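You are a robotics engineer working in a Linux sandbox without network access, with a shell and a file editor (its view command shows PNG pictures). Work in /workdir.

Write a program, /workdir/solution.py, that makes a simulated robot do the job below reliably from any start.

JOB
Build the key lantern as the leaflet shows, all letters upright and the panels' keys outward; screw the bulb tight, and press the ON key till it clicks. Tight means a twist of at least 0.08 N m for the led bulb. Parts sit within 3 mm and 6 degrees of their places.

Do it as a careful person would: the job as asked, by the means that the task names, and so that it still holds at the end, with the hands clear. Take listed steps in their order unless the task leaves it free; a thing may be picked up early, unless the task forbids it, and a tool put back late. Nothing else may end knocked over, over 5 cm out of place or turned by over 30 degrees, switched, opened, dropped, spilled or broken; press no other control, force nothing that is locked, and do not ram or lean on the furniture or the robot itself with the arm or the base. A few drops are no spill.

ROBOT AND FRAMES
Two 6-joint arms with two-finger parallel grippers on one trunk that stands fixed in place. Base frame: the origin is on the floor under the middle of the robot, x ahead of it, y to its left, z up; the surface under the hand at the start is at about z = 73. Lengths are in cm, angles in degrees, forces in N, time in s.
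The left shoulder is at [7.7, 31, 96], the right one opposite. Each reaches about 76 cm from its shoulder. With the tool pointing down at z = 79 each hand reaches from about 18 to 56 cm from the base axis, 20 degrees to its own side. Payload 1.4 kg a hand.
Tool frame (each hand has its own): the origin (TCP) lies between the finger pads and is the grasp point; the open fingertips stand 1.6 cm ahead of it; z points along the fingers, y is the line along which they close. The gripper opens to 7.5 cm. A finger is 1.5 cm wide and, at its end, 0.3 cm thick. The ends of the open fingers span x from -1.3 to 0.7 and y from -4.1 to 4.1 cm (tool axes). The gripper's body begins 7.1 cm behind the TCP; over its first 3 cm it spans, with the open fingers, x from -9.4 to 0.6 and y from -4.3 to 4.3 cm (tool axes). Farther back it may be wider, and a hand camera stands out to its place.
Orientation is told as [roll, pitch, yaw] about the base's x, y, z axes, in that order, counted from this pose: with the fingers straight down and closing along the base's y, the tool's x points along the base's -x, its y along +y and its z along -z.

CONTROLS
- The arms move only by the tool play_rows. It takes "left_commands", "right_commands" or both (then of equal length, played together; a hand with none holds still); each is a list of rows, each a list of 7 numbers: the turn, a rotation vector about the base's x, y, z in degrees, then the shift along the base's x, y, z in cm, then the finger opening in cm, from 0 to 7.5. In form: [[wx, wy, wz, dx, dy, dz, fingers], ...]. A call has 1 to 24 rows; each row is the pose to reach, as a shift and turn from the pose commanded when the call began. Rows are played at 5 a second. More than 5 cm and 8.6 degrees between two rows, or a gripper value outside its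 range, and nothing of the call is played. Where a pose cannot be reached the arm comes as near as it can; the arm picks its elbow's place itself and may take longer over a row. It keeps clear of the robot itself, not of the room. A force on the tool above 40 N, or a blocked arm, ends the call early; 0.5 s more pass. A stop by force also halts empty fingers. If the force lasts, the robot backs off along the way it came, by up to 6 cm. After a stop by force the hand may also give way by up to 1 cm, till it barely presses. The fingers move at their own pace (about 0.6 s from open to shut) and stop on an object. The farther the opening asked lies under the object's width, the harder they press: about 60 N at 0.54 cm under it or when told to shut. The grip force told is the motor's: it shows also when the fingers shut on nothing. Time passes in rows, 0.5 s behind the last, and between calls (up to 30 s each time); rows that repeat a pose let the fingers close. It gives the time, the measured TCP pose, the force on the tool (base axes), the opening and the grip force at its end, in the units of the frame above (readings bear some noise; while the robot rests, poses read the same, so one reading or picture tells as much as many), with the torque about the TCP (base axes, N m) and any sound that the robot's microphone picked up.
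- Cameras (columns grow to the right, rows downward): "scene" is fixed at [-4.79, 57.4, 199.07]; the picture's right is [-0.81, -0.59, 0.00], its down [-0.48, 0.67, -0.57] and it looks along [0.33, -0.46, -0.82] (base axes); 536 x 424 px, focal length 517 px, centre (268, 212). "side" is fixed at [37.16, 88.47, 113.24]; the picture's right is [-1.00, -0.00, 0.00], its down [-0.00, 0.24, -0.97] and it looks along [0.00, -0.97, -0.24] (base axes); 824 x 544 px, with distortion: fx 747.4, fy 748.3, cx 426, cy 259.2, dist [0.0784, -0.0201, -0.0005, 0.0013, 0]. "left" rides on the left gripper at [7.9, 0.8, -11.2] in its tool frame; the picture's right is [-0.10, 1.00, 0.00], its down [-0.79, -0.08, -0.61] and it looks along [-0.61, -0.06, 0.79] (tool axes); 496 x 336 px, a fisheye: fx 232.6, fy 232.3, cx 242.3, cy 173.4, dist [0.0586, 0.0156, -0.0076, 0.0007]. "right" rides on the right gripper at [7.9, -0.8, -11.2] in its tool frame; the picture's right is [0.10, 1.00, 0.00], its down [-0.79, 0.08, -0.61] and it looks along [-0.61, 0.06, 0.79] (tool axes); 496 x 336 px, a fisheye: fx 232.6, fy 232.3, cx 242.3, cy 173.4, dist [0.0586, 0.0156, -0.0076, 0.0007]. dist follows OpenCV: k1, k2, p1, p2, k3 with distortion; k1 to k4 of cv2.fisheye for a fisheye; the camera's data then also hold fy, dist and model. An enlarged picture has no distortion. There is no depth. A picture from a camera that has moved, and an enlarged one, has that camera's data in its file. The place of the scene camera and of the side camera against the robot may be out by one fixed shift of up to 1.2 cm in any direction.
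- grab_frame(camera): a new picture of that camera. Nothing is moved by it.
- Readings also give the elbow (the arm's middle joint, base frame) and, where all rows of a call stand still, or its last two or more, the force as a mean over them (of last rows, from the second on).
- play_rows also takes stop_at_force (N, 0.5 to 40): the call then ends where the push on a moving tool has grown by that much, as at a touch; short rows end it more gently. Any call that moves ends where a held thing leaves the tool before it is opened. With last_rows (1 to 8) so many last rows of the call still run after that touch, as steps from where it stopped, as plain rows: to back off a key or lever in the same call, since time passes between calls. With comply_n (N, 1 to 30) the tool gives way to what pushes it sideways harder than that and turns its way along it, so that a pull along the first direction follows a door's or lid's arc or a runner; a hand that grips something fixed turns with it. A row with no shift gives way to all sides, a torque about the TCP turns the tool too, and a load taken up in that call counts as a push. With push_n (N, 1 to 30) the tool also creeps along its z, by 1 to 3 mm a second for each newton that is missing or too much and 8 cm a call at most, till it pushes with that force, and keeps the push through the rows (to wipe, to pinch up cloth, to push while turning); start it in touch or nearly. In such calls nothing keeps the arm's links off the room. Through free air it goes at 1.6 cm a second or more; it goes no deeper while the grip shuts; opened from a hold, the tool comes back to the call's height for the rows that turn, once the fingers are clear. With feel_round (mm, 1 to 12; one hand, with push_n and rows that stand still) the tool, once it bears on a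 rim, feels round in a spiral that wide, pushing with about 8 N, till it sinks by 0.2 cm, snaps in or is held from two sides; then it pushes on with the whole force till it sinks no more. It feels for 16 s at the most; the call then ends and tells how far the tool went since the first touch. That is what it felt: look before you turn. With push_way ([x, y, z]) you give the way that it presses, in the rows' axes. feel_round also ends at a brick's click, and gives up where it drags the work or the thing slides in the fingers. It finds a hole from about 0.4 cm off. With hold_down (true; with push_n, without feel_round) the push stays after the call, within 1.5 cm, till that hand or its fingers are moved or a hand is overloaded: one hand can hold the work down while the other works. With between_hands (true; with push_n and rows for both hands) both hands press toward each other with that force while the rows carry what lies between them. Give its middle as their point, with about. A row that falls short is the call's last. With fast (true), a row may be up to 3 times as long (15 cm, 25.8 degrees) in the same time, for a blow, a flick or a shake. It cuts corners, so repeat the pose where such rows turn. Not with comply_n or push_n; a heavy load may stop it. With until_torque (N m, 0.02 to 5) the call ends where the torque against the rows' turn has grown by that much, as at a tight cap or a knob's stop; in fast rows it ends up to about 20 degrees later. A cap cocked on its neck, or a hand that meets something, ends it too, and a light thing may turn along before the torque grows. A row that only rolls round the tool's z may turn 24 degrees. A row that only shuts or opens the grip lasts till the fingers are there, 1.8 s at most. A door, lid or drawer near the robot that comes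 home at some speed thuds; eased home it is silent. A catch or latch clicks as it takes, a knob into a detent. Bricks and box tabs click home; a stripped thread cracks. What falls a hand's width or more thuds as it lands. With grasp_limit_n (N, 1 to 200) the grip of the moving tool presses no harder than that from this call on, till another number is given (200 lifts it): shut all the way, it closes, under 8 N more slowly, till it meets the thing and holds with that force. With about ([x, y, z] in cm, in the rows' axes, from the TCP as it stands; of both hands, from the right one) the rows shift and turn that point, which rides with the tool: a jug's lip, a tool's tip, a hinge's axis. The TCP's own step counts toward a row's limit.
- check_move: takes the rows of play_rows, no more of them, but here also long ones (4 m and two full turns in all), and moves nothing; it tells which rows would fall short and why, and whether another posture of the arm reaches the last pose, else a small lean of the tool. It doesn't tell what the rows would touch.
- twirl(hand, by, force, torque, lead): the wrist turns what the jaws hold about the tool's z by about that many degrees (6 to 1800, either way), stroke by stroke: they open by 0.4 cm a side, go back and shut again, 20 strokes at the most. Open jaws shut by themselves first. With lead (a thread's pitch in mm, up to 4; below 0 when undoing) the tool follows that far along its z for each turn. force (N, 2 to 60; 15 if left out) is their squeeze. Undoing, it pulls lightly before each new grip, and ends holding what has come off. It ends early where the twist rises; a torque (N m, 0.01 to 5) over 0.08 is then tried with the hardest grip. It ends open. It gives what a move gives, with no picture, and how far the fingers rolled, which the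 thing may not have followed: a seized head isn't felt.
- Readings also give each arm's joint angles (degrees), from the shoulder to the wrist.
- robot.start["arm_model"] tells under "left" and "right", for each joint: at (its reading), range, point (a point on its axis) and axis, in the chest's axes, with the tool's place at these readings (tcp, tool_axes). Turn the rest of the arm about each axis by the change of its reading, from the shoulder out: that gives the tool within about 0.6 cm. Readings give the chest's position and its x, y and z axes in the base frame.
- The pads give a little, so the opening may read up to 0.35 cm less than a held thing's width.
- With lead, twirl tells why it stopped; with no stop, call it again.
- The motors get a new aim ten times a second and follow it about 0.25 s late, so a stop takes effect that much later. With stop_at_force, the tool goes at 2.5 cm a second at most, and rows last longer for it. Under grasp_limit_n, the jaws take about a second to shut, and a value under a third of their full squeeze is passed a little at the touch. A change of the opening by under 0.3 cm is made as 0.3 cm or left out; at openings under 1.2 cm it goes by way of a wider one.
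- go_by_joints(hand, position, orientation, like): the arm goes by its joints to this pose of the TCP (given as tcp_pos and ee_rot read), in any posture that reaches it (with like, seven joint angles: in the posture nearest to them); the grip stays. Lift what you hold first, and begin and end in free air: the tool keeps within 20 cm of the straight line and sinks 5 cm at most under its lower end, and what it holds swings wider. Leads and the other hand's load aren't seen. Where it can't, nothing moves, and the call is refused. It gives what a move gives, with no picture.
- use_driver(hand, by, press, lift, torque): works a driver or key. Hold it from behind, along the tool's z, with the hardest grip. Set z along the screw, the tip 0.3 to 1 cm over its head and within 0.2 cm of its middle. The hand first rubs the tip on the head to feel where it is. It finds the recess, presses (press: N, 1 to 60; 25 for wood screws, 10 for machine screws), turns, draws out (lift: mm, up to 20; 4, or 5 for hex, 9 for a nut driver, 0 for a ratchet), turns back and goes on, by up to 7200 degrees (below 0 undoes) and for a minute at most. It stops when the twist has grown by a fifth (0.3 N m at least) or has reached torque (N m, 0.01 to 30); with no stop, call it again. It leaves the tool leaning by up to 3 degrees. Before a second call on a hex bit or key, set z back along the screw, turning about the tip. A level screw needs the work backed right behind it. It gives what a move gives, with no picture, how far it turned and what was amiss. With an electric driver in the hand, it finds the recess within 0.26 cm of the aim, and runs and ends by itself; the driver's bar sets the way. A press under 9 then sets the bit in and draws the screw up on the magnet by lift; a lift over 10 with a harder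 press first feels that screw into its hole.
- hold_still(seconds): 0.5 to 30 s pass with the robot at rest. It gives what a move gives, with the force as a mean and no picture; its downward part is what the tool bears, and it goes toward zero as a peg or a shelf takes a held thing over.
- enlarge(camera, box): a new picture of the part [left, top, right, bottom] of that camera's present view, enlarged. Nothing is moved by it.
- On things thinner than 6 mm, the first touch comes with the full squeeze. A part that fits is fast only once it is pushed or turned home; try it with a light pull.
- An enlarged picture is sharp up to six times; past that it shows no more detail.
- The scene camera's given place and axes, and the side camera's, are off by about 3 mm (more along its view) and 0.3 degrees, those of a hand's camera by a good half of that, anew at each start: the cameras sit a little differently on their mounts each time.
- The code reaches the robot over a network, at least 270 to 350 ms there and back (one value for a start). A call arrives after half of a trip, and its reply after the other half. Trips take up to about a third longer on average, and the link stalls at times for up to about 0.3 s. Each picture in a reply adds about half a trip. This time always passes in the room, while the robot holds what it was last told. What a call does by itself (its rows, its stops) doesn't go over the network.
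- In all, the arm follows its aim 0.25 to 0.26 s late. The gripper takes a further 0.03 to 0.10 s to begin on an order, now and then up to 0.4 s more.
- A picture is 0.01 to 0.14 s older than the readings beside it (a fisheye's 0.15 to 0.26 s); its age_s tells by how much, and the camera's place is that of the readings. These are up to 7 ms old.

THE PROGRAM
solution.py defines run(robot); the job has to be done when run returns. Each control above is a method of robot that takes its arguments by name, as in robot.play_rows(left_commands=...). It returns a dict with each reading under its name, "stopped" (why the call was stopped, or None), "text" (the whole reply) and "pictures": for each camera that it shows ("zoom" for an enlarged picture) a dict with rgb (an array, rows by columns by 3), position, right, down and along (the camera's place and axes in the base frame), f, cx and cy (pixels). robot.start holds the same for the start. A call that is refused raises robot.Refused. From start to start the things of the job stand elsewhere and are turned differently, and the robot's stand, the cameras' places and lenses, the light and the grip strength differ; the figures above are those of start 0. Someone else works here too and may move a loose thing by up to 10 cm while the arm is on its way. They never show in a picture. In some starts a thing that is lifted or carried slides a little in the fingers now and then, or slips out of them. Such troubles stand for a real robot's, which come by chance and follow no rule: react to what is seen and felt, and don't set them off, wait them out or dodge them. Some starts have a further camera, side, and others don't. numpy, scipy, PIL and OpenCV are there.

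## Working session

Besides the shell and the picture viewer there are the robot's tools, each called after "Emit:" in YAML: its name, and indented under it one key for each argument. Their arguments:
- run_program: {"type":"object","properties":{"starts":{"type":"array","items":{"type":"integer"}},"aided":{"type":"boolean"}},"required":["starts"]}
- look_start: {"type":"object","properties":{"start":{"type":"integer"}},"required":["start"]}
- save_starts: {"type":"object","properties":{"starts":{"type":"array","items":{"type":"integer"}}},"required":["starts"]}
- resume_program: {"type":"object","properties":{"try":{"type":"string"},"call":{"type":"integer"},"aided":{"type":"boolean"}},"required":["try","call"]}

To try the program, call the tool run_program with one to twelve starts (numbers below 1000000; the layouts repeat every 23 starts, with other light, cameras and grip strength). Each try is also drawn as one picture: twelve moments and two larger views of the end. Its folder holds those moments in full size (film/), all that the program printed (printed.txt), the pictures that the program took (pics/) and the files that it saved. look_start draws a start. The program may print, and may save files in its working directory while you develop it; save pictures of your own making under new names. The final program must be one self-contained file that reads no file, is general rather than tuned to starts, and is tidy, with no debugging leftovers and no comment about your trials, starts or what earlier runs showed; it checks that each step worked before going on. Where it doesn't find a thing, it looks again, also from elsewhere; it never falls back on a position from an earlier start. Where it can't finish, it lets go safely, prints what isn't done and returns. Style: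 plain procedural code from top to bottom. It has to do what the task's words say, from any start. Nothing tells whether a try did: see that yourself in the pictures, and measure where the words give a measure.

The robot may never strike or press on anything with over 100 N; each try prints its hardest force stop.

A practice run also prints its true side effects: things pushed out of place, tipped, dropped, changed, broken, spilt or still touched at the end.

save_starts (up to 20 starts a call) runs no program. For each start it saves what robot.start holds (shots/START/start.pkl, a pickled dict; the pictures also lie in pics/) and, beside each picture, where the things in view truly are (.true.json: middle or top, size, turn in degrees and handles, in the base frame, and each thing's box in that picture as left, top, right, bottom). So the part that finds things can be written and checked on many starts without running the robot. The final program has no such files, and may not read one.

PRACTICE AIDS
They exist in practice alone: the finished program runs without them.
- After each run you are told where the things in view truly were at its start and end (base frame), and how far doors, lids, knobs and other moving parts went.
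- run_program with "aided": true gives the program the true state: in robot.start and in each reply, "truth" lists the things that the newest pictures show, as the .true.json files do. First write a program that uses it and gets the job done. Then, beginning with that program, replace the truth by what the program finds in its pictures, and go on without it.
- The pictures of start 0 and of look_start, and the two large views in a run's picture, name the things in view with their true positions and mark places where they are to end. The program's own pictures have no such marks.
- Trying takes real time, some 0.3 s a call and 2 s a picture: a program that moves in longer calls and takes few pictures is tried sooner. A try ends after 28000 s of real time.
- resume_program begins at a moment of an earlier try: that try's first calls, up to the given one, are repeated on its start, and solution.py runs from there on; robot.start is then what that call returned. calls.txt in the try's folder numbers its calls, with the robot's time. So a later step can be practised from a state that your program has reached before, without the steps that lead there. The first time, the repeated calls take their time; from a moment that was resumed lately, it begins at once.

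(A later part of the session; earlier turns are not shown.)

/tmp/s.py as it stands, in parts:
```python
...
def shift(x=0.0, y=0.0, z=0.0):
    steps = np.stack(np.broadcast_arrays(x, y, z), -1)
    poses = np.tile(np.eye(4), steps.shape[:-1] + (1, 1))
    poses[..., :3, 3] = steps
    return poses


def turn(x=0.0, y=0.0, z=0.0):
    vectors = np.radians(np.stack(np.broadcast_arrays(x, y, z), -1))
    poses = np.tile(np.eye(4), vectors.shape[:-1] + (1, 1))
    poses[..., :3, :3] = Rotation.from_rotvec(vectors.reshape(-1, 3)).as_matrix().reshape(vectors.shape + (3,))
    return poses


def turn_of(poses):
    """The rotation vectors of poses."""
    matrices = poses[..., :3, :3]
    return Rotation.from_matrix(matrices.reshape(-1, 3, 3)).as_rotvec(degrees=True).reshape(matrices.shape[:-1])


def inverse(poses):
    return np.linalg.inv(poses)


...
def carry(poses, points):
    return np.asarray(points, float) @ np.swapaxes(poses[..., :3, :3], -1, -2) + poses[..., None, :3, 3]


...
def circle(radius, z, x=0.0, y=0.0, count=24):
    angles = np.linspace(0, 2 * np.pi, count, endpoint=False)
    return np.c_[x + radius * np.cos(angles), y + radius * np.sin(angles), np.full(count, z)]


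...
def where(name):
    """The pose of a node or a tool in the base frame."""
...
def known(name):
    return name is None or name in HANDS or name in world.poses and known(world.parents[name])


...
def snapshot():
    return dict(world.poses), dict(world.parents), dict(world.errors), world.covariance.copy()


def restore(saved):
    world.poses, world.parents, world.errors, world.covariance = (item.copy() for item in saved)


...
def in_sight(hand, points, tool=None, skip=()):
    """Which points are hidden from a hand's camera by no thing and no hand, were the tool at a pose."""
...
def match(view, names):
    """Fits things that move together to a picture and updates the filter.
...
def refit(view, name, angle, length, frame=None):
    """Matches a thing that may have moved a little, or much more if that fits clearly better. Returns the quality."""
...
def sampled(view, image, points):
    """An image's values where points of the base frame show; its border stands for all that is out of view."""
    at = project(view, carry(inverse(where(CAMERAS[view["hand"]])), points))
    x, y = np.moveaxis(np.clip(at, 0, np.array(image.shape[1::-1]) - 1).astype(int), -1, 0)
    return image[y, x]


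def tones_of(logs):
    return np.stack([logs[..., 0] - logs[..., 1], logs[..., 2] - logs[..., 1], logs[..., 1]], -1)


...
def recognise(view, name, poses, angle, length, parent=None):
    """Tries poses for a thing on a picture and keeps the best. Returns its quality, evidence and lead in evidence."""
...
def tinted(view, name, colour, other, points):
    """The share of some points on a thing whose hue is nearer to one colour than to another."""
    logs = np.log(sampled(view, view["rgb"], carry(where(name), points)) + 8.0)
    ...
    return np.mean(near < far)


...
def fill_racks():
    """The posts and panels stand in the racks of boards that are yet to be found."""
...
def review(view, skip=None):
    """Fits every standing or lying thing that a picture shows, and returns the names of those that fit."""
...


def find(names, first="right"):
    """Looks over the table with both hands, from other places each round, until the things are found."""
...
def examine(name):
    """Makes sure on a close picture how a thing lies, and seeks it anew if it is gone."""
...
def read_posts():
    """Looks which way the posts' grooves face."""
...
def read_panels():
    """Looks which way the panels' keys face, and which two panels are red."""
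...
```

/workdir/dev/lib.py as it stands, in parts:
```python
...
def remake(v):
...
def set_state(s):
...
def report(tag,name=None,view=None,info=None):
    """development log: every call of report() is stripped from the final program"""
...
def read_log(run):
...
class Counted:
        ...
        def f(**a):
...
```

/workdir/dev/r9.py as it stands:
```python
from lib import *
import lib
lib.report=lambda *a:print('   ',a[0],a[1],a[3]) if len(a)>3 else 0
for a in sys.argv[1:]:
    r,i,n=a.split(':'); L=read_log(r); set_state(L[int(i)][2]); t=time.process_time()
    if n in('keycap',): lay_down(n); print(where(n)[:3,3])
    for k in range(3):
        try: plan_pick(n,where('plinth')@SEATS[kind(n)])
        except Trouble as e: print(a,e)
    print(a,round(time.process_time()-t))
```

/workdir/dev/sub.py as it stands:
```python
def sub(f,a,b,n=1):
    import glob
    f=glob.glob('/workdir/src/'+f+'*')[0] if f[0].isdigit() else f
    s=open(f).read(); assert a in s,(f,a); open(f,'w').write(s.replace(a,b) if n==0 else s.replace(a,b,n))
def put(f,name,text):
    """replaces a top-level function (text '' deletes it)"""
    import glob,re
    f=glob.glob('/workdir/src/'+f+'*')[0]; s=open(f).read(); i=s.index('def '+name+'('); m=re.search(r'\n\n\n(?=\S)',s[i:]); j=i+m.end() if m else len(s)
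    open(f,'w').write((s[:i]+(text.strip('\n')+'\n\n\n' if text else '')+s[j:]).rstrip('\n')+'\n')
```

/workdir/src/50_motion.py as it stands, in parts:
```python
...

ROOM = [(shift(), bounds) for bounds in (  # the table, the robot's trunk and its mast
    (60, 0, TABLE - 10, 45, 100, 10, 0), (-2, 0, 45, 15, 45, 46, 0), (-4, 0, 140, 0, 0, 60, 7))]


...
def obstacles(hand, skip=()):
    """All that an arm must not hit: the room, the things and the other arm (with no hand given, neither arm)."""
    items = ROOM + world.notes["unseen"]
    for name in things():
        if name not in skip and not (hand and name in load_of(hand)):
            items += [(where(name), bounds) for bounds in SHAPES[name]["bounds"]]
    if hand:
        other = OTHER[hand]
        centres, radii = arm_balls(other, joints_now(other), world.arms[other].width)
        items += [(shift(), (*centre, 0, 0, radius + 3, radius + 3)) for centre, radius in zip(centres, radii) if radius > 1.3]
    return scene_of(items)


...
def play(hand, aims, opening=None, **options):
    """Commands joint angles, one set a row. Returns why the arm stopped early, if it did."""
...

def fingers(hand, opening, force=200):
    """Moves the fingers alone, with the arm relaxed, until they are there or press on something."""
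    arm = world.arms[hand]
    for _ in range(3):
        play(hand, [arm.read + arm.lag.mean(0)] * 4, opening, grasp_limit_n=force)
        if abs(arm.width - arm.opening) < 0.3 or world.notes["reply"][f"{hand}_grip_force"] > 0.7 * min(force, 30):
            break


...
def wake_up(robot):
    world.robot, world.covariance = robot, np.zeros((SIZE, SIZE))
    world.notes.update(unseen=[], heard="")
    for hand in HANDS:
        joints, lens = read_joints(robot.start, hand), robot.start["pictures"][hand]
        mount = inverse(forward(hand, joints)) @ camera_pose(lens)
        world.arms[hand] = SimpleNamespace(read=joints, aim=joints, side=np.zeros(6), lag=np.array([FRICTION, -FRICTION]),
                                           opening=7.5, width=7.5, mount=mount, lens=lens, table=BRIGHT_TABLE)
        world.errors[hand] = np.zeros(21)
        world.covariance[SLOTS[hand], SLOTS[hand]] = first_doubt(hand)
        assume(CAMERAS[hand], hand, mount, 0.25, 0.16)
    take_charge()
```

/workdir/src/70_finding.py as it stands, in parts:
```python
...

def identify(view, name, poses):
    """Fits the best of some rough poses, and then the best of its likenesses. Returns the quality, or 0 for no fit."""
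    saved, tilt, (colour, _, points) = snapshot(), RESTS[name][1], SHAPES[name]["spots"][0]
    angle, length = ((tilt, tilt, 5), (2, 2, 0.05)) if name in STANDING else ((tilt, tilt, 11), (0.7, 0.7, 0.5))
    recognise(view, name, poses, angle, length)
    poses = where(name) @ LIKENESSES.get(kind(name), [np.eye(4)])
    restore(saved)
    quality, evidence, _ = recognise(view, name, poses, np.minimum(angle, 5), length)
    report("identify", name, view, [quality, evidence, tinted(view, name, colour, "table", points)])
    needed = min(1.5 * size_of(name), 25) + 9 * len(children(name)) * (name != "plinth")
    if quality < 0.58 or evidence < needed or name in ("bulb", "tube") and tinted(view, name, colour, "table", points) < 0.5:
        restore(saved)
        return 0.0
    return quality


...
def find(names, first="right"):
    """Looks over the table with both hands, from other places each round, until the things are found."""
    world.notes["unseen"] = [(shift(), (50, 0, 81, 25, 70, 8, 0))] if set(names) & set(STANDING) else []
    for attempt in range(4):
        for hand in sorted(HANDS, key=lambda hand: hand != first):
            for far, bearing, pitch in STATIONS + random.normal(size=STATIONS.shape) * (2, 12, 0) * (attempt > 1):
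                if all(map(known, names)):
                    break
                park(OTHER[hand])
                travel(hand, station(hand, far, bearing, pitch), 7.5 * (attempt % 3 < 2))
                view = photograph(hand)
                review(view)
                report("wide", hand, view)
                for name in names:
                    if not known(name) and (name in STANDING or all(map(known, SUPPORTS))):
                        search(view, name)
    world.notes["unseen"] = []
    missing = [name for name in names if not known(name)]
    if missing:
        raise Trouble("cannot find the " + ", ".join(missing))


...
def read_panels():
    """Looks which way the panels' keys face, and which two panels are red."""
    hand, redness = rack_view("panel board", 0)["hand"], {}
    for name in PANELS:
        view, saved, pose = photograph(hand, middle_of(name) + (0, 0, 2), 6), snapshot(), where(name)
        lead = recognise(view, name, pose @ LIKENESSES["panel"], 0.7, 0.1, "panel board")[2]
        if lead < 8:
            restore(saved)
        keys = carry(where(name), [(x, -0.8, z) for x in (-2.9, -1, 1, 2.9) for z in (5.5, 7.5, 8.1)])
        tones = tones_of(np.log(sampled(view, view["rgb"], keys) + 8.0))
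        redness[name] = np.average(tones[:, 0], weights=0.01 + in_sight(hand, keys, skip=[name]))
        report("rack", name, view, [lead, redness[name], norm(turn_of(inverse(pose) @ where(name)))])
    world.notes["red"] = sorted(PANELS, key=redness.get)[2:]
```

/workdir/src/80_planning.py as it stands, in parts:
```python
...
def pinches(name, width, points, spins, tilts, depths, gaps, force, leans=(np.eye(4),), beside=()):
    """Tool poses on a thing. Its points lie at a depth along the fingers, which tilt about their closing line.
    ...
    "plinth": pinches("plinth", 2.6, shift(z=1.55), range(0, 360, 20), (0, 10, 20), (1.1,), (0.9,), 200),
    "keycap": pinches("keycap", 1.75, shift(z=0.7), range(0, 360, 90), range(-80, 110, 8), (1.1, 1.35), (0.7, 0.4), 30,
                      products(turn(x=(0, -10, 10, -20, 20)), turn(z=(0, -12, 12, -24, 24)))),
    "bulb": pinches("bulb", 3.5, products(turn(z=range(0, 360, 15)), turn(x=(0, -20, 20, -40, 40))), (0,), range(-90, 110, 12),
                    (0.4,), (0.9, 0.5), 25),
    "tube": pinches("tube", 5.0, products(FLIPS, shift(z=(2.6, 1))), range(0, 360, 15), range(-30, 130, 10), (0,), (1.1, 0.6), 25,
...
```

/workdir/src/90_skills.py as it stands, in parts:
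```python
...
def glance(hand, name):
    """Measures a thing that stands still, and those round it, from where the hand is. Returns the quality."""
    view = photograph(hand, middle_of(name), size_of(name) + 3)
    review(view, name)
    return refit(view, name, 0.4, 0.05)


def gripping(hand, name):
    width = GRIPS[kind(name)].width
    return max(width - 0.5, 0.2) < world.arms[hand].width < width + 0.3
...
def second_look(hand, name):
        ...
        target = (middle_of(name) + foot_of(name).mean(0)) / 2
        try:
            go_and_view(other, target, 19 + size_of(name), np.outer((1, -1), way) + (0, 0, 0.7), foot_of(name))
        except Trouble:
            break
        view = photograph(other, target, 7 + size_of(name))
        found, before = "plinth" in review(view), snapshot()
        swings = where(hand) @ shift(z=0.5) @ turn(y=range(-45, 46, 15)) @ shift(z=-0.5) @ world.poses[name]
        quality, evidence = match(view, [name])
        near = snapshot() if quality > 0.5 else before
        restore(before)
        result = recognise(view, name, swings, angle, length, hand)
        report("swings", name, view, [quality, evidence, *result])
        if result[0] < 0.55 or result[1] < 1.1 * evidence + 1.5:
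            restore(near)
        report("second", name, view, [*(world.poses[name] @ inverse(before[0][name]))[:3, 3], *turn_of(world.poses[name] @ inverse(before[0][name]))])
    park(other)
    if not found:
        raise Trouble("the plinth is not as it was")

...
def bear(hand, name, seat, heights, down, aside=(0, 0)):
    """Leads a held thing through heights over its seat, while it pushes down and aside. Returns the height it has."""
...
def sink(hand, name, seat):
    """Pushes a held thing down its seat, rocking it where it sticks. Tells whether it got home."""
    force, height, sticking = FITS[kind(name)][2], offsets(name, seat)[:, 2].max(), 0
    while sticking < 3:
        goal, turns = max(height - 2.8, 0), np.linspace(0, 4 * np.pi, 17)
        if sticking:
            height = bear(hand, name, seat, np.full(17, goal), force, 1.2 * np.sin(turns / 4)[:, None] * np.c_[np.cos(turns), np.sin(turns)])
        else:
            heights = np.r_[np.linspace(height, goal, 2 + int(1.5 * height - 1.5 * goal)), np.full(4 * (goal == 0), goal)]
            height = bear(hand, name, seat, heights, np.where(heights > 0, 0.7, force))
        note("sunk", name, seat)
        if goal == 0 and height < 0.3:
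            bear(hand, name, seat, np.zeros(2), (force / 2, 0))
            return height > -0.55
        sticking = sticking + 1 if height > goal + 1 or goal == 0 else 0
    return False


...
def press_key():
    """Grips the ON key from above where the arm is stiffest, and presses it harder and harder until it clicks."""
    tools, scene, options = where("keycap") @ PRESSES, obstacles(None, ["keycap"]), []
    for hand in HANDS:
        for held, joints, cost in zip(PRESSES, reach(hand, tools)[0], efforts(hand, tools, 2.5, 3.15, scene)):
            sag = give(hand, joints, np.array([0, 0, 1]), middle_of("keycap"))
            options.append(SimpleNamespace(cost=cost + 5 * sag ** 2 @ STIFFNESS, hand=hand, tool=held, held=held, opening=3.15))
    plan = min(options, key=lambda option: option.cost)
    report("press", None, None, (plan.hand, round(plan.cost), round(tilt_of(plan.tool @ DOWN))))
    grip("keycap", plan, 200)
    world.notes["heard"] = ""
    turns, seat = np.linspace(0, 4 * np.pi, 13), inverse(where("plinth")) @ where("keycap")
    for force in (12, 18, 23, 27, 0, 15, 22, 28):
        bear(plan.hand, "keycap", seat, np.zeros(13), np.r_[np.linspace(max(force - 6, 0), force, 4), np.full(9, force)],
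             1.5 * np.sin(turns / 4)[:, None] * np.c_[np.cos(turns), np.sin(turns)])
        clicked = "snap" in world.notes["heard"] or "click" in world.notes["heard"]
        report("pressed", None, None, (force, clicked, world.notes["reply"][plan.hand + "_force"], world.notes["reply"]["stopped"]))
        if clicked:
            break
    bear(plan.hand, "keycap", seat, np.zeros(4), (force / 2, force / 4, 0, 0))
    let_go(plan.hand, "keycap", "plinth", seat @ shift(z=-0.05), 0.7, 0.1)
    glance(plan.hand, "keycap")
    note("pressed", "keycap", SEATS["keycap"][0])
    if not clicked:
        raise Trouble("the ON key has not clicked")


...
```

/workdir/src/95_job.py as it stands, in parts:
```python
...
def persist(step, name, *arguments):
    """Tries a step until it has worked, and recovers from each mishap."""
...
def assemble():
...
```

View /workdir/m.png

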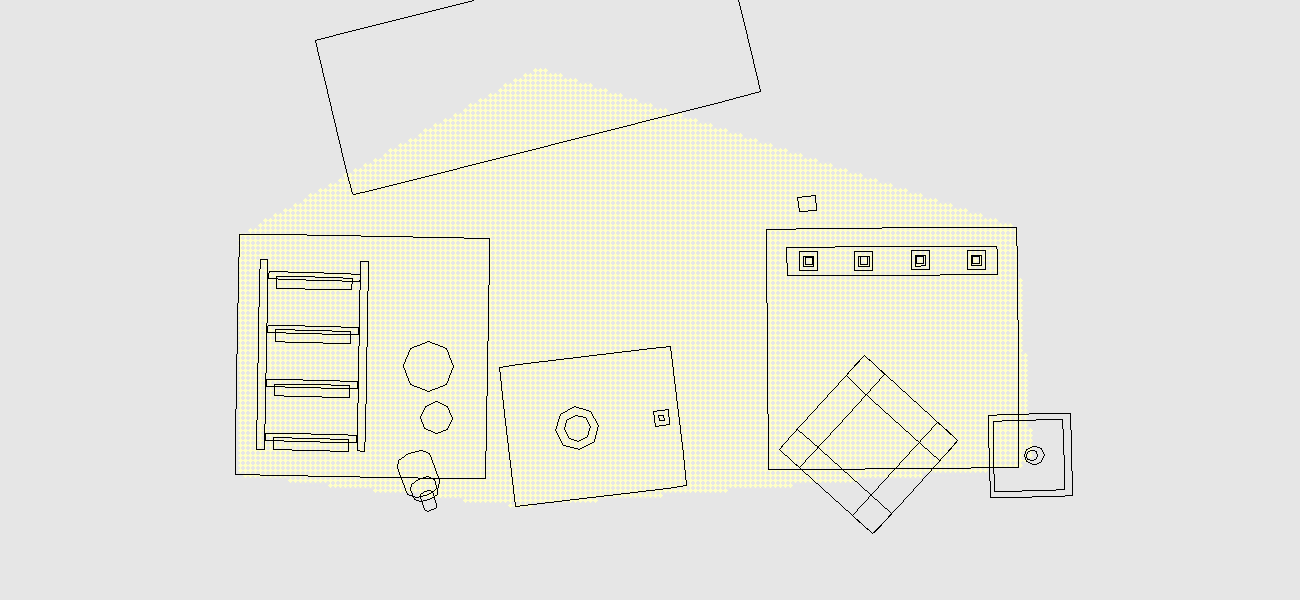

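```bash
cd /workdir/dev; cat > /tmp/e.py <<'E'
from sub import *
sub('50','''ROOM = [(shift(), bounds) for bounds in (  # the table, the robot's trunk and its mast
    (60, 0, TABLE - 10, 45, 100, 10, 0), (-2, 0, 45, 15, 45, 46, 0), (-4, 0, 140, 0, 0, 60, 7))]
''','''ROOM = [(shift(), bounds) for bounds in (  # the table, the robot's trunk, its mast and its arms' feet
    (60, 0, TABLE - 10, 45, 100, 10, 0), (0, 0, 43, 18.5, 46, 43.5, 0), (-4, 0, 140, 0, 0, 60, 7),
    (6, 30, 90, 0, 0, 8, 5.5), (6, -30, 90, 0, 0, 8, 5.5))]
UNSEEN = [(shift(), (50, 0, 82, 25, 70, 9.5, 0))]  # where tall things may stand that have not been found
''')
sub('50','items = ROOM + world.notes["unseen"]','items = ROOM + UNSEEN * (not all(map(known, STANDING)))')
sub('50','world.notes.update(unseen=[], heard="")','world.notes["heard"] = ""')
sub('70','''    world.notes["unseen"] = [(shift(), (50, 0, 81, 25, 70, 8, 0))] if set(names) & set(STANDING) else []
''','')
sub('70','''    world.notes["unseen"] = []
''','')
sub('50','''def fingers(hand''','''def relax(hand):
    """Takes the push off an arm and leaves it where it is."""
    arm = world.arms[hand]
    play(hand, [arm.read + arm.lag.mean(0)] * 2)


def fingers(hand''')
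sub('90','''            bear(hand, name, seat, np.zeros(2), (force / 2, 0))
''','''            relax(hand)
''')
sub('90','''    bear(plan.hand, "keycap", seat, np.zeros(4), (force / 2, force / 4, 0, 0))
''','''    relax(plan.hand)
''')
sub('80','''pinches("keycap", 1.75, shift(z=0.7), range(0, 360, 90), range(-80, 110, 8), (1.1, 1.35), (0.7, 0.4), 30,
                      products''','''pinches("keycap", 1.75, shift(z=0.7) @ np.r_[QUARTERS, turn(x=(90, -90))], (0,), range(-176, 180, 8), (1.1, 1.35),
                      (0.7, 0.4), 30, products''')
sub('80','(0.4,), (0.9, 0.5), 25)','(0.4, 0.9), (0.9, 0.5), 25)')
sub('60','''        quality, evidence = match(view, [name])
        results.append((evidence - handicap''','''        quality, evidence = match(view, [name])
        if name == "bulb" and not coloured(view, name):
            quality, evidence = 0.0, -100.0
        results.append((evidence - handicap''')
sub('70','''def identify(view''','''def coloured(view, name):
    """Whether a white thing, whose round outline others have too, shows its colour where it is believed to be."""
    colour, _, points = SHAPES[name]["spots"][0]
    return name not in ("bulb", "tube") or tinted(view, name, colour, "table", points) >= 0.5


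def read_letters(view):
    """Turns the keycap's believed pose by quarters, where its letters fit clearly better so."""
    saved, pose = snapshot(), where("keycap")
    lead = recognise(view, "keycap", pose @ QUARTERS, 2, 0.1, world.parents["keycap"])[2]
    report("letters", "keycap", view, [lead, norm(turn_of(inverse(pose) @ where("keycap")))])
    if lead < 0.6 or norm(turn_of(inverse(pose) @ where("keycap"))) < 45:
        restore(saved)


def identify(view''')
sub('70','''    saved, tilt, (colour, _, points) = snapshot(), RESTS[name][1], SHAPES[name]["spots"][0]
''','''    saved, tilt = snapshot(), RESTS[name][1]
''')
sub('70','[quality, evidence, tinted(view, name, colour, "table", points)])','[quality, evidence, float(coloured(view, name))])')
sub('70','''name in ("bulb", "tube") and tinted(view, name, colour, "table", points) < 0.5:''','''not coloured(view, name):''')
sub('90','''    review(view, name)
    return refit(view, name, 0.4, 0.05)
''','''    review(view, name)
    quality = refit(view, name, 0.4, 0.05)
    if name == "keycap":
        read_letters(view)
    return quality
''')
put('95','build','''def survey(_):
    """Finds all things, and looks closely how each lies."""
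    find([*STANDING, *LOOSE])
    for name in ("plinth", *LOOSE):
        examine(name)
    read_posts()
    read_panels()


def build():
    fill_racks()
    persist(survey, "plinth")
    report("SURVEYED")
    persist(place_plinth, "plinth")
    report("DONE", "plinth")
    assemble()
''')
E
PYTHONPATH=. python3 /tmp/e.py; cat > z.py <<'E'
from lib import *
import lib
lib.report=lambda *a:None
for r in sorted(_glob.glob('/workdir/runs/03[56]_start*')) if (_glob:=__import__('glob')) else 0:
    r=os.path.basename(r); out=[]; col=[]
    for i,e in enumerate(read_log(r)):
        if e[0] in('refit keycap','identify keycap') and e[1] is not None and len(out)<14:
            set_state(e[2])
            if not known('keycap') or world.parents['keycap'] in HANDS: continue
            v=remake(e[1]); pose=where('keycap'); lead=recognise(v,'keycap',pose@QUARTERS,2,.1,world.parents['keycap'])[2]
            out.append('%.1f%s'%(lead,'!%d'%i if norm(turn_of(inverse(pose)@where('keycap')))>45 else ''))
        if e[0]=='refit bulb':
            set_state(e[2]); t=tinted(e[1],'bulb','white','table',SHAPES['bulb']['spots'][0][2])
            if t<.9: col.append('%d:%.2f'%(i,t))
    print(r,*out,'|',*col)
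E
python3 z.py; python3 r9.py 036_start151:68:bulb 036_start152:40:keycap 036_start155:72:bulb
```

```text
035_start141 0.3 3.9 -inf -inf 4.1 2.5 2.4 2.6 2.8 3.1 3.2 | 77:0.67 78:0.83 80:0.25
035_start142 0.0 1.4 4.5 0.5 0.5!52 0.0!63 4.3 4.1 4.3 | 84:0.83 96:0.75 99:0.83
035_start143 3.0 3.4 3.8 3.7 2.6 4.6 4.3 3.9 |
035_start144 2.2 3.4 4.0 4.0 2.2 3.1 2.9 3.2 | 73:0.08 78:0.00 79:0.00 82:0.00 85:0.83
035_start145 0.1 0.0!26 3.8 0.0!49 0.4 2.4 0.0!55 0.1!56 3.1 3.0 2.5 2.6 3.6 3.5 | 92:0.83
035_start146 2.3 4.2 2.8 3.9 3.1 3.1 2.8 3.1 | 79:0.83 93:0.08 101:0.83
035_start147 1.3 3.5 0.9 0.2 0.7!68 3.3 4.1 3.3 |
035_start148 2.7 3.1 1.4 0.1 0.6 2.8 4.7 4.5 | 66:0.50 67:0.42 69:0.42
036_start149 1.9 2.5 1.9 2.6 3.3 3.9 2.9 3.0 | 66:0.75 67:0.83 69:0.83 71:0.75 73:0.75 74:0.83 77:0.75 79:0.75 81:0.75 82:0.83 85:0.83 87:0.83 92:0.83 93:0.75 96:0.75 99:0.67
036_start150 1.8 3.8 3.3 2.6 2.5 3.8 2.8 2.5 2.9 | 83:0.42
036_start151 2.1 3.4 3.9 4.3 2.8 3.4 3.1 3.9 | 103:0.83 117:0.75 118:0.67 121:0.67 122:0.75 125:0.67 129:0.67 130:0.67
036_start152 0.0!9 0.0!20 0.0!42 0.0!45 0.1!48 0.0 0.0 0.0!57 0.0!60 0.1 |
036_start153 |
036_start154 0.0!22 0.3!24 0.0 0.0!46 0.4 0.3 0.0 3.9 3.9 4.1 2.7 3.7 3.4 3.1 | 94:0.83 98:0.75 99:0.75 101:0.42
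036_start155 2.1 3.1 3.5 3.7 3.5 2.7 3.5 2.5 3.3 4.0 3.4 |
036_start156 0.0!17 0.5 0.0!42 0.0!43 0.8 0.0!52 0.1 0.0 3.1!85 3.5!86 2.8!96 3.9!99 3.4!102 3.4!103 | 256:0.67 264:0.50 265:0.42 268:0.50 270:0.58 275:0.50 276:0.42 279:0.25
    plan bulb ('left', 45, 37, 32)
    plan bulb ('left', 45, 37, 32)
    plan bulb ('left', 45, 37, 32)
036_start151:68:bulb 0
[ 58.91 -20.75  73.88]
    plan keycap ('right', 326, 82, 22)
    plan keycap ('right', 191, 82, 22)
    plan keycap ('right', 187, 82, 22)
036_start152:40:keycap 3
    plan bulb ('right', 32, 20, 14)
    plan bulb ('right', 32, 20, 14)
    plan bulb ('right', 32, 20, 14)
036_start155:72:bulb 0
```

```bash
cd /workdir/dev; cat > z.py <<'E'
from lib import *
import lib,glob
lib.report=lambda *a:None
def globe(view):
    centre=where('bulb')[:3,3]; axes=np.linalg.svd([where(CAMERAS[view['hand']])[:3,3]-centre])[2]
    P=centre+np.concatenate([circle(r,0,count=12) for r in (.5,1,1.4)])@axes[[1,2,0]]
    P=P[in_sight(view['hand'],P,skip=['bulb','plinth'])]
    if not len(P): return 1,0
    T=tones_of(np.log(sampled(view,view['rgb'],P)+8.)-world.arms[view['hand']].table)
    return np.mean((T[:,1]>-.2)&(T[:,0]<.1)),len(P)
for r in sorted(glob.glob('/workdir/runs/03[56]_start*')):
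    r=os.path.basename(r); col=[]
    for i,e in enumerate(read_log(r)):
        if e[0]=='refit bulb' or e[0]=='identify bulb' and e[3][0]>.58:
            set_state(e[2]); t,n=globe(e[1])
            if t<.97: col.append('%d%s:%.2f(%d)'%(i,e[0][0],t,n))
    print(r,*col)
E
python3 z.py
```

```text
035_start141
035_start142
035_start143
035_start144
035_start145
035_start146
035_start147
035_start148
036_start149
036_start150
036_start151 117r:0.36(36) 118r:0.72(36) 121r:0.53(36) 122r:0.56(36) 125r:0.67(36) 129r:0.56(36) 130r:0.58(36)
036_start152
036_start153
036_start154
036_start155
036_start156
```

```bash
cd /workdir/dev; cat > /tmp/e.py <<'E'
from sub import *
sub('60','if name == "bulb" and not coloured(view, name):','if name == "bulb" and not pale_globe(view):')
put('70','coloured','''def pale_globe(view):
    """Whether the bulb shows pale all over where it is believed to be. The socket's brass collar has the same outline."""
    centre = where("bulb")[:3, 3]
    axes = np.linalg.svd([where(CAMERAS[view["hand"]])[:3, 3] - centre])[2]
    points = centre + np.concatenate([circle(radius, 0, count=12) for radius in (0.5, 1, 1.4)]) @ axes[[1, 2, 0]]
    red, blue = hues_at(view, points[in_sight(view["hand"], points, skip=["bulb", "plinth"])]).T
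    return np.sum((red > 0.1) | (blue < -0.2)) < 6
''')
put('70','tinted','''def hues_at(view, points):
    return tones_of(np.log(sampled(view, view["rgb"], points) + 8.0) - world.arms[view["hand"]].table)[:, :2]


def whitish(view, name):
    """Whether most of a thing shows a hue that is nearer to white than to that of the table."""
    hues = hues_at(view, carry(where(name), SHAPES[name]["spots"][0][2]))
    white, table = (norm((hues - COLOURS[key][0][:2]) / COLOURS[key][1][:2], axis=1) for key in ("white", "table"))
    return np.mean(white < table) >= 0.5
''')
sub('70','float(coloured(view, name))','float(whitish(view, name))')
sub('70','not coloured(view, name):','name in ("bulb", "tube") and not whitish(view, name):')
sub('70','lead < 0.6 or','lead < 1.2 or')
sub('70','''        tones = tones_of(np.log(sampled(view, view["rgb"], keys) + 8.0))
        redness[name] = np.average(tones[:, 0], weights''','''        redness[name] = np.average(hues_at(view, keys)[:, 0], weights''')
E
PYTHONPATH=. python3 /tmp/e.py; grep -n "tinted\|coloured" ../src/*; cat p6.py
```

```text
from p1 import *
import lib
out=[]
lib.report=lambda *a:out.append((a[0],a[1],a[3] if len(a)>3 else None))
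for s in map(int,sys.argv[1:]):
    offline(s); world.notes['red']=PANELS[1:3]; out.clear(); t=time.process_time()
    site=building_site(); line='%2d site %s %.0fs |'%(s,np.array(out[-1][2]).round(),time.process_time()-t)
    try: plan_pick('plinth',site[None]); line+=' pl %s'%out[-1][2][1]
    except Trouble: line+=' pl NO'
    world.poses['plinth']=site
    for names in (['keycap'],['bulb'],['tube'],POSTS,PANELS,['frame'],['roof']):
        seats=SEATS[kind(names[0])]; line+=' | '+names[0][:2]
        if len(names)>1: order=least_pairing(direct_costs(names,where('plinth')[None])[0],seats_allowed(names))[0]
        for row,n in enumerate(names):
            st=seats[[order[row]]] if len(names)>1 else seats
            try: plan_pick(n,site@st); line+=' %s%d'%(out[-1][2][0][0],out[-1][2][1])
            except Trouble: line+=' NO'
            assume(n,'plinth',st[0],.1,.1)
    print(line,'%.0fs'%(time.process_time()-t),flush=True)
```

```bash
cd /workdir/dev; (python3 p6.py 0 1 2 3 4 5 6 7 8 9 10 11 > /tmp/p6a.txt 2>&1 &) ; python3 p6.py 12 13 14 15 16 17 18 19 20 21 22 > /tmp/p6b.txt 2>&1; sleep 15; cat /tmp/p6a.txt /tmp/p6b.txt
```

```text
 0 site [ 44.  -7. -93. 292. 545.] 3s | pl 3 | ke r58 | bu l30 | tu l15 | po r12 r12 r13 r14 | pa l68 r26 l33 l36 | fr r13 | ro r7 5s
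 1 site [  41.   -2.   -0.  413. 1225.] 3s | pl 40 | ke r31 | bu l31 | tu l27 | po r31 r45 r59 r42 | pa l25 l41 l18 l56 | fr r23 | ro r22 4s
 2 site [ 31.   6.  91. 226. 872.] 3s | pl 7 | ke r138 | bu l86 | tu l22 | po r12 r9 r9 r9 | pa l22 l13 l26 l30 | fr r17 | ro r8 7s
 3 site [ 39.  -4.   7. 178. 489.] 3s | pl 3 | ke r58 | bu l21 | tu l5 | po r9 r9 r10 r10 | pa l21 l12 l28 l18 | fr r8 | ro r5 5s
 4 site [ 34.   3.  91. 187. 854.] 3s | pl 14 | ke r144 | bu l57 | tu l9 | po r11 r9 r9 r8 | pa l16 l18 l14 l20 | fr r10 | ro r9 5s
 5 site [ 44.  -7.   7. 301. 870.] 3s | pl 7 | ke r23 | bu l36 | tu l102 | po r10 r11 r14 r12 | pa l59 l18 l44 l46 | fr r15 | ro r8 5s
 6 site [  41.   -4.   89.  360. 1174.] 2s | pl 18 | ke r75 | bu l35 | tu l175 | po r21 r27 r22 r23 | pa l37 l16 l35 l39 | fr r21 | ro r11 5s
 7 site [ 38.   0.   1. 224. 854.] 3s | pl 7 | ke NO | bu l33 | tu l7 | po r12 r9 r9 r9 | pa l13 l17 l33 l44 | fr r17 | ro r8 4s
 8 site [ 41.  -2. 102. 336. 673.] 3s | pl 4 | ke r29 | bu l30 | tu l19 | po r15 r13 r13 r13 | pa l33 l30 l48 l86 | fr r16 | ro r8 4s
 9 site [ 33. -11. -12. 207. 490.] 3s | pl 3 | ke r94 | bu r20 | tu r12 | po r5 r6 r8 r10 | pa r13 r13 l45 l36 | fr r13 | ro r5 6s
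10 site [ 39.  -6.  89. 302. 627.] 3s | pl 6 | ke r43 | bu l40 | tu l14 | po r14 r15 r16 r17 | pa l20 l17 l47 l72 | fr r8 | ro r12 4s
11 site [  40.   -7.   -5.  405. 1146.] 2s | pl 58 | ke r47 | bu l93 | tu l14 | po r24 r39 r25 r31 | pa l21 l18 l56 l92 | fr r10 | ro r12 4s
12 site [  39.   -1.  -96.  211. 1176.] 3s | pl 6 | ke r86 | bu r99 | tu l8 | po r10 r9 r13 r10 | pa l16 l15 l20 l35 | fr r10 | ro r8 7s
13 site [ 38.  -5.  79. 223. 518.] 3s | pl 3 | ke r60 | bu l87 | tu l16 | po r10 r11 r13 r15 | pa l13 l15 l19 l45 | fr r12 | ro r8 5s
14 site [ 35.  -0.  86. 226. 620.] 3s | pl 8 | ke r292 | bu r25 | tu l11 | po r9 r8 r10 r8 | pa l20 l25 l22 l42 | fr r13 | ro r6 5s
15 site [ 38.  -5.  -7. 287. 862.] 3s | pl 5 | ke r64 | bu r21 | tu NO | po r12 r12 r13 r14 | pa l27 l19 l46 l46 | fr r6 | ro r8 4s
16 site [ 39.   2.  -3. 184. 838.] 3s | pl 5 | ke r154 | bu l56 | tu l6 | po r9 r8 r14 r9 | pa l17 l15 l25 l19 | fr r8 | ro r8 5s
17 site [  35.   -1. -176.  204.  530.] 3s | pl 3 | ke r108 | bu l20 | tu l7 | po r7 r8 r9 r10 | pa l12 l14 l34 l40 | fr r13 | ro r6 6s
18 site [ 35.   3.  92. 222. 832.] 3s | pl 12 | ke r199 | bu r35 | tu l6 | po r11 r8 r8 r7 | pa l25 l30 l15 l32 | fr r16 | ro r8 6s
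19 site [ 38.  -9.   2. 240. 748.] 3s | pl 3 | ke r91 | bu l52 | tu r16 | po r7 r9 r11 r12 | pa r15 l15 l49 l59 | fr r5 | ro r5 5s
20 site [  45.    8.  -83.  220. 1059.] 3s | pl 10 | ke r16 | bu l41 | tu l9 | po r12 r10 r20 r12 | pa l19 l22 l15 l43 | fr r9 | ro r11 4s
21 site [ 31.   7.  64. 178. 219.] 3s | pl 3 | ke r28 | bu l22 | tu l3 | po r10 r7 r6 r8 | pa l25 l11 l26 l19 | fr r6 | ro r15 5s
22 site [  41.    2.   87.  378. 1478.] 2s | pl 16 | ke r104 | bu l108 | tu l17 | po r15 r14 r20 r15 | pa l32 l17 l55 l87 | fr r22 | ro r11 6s
```

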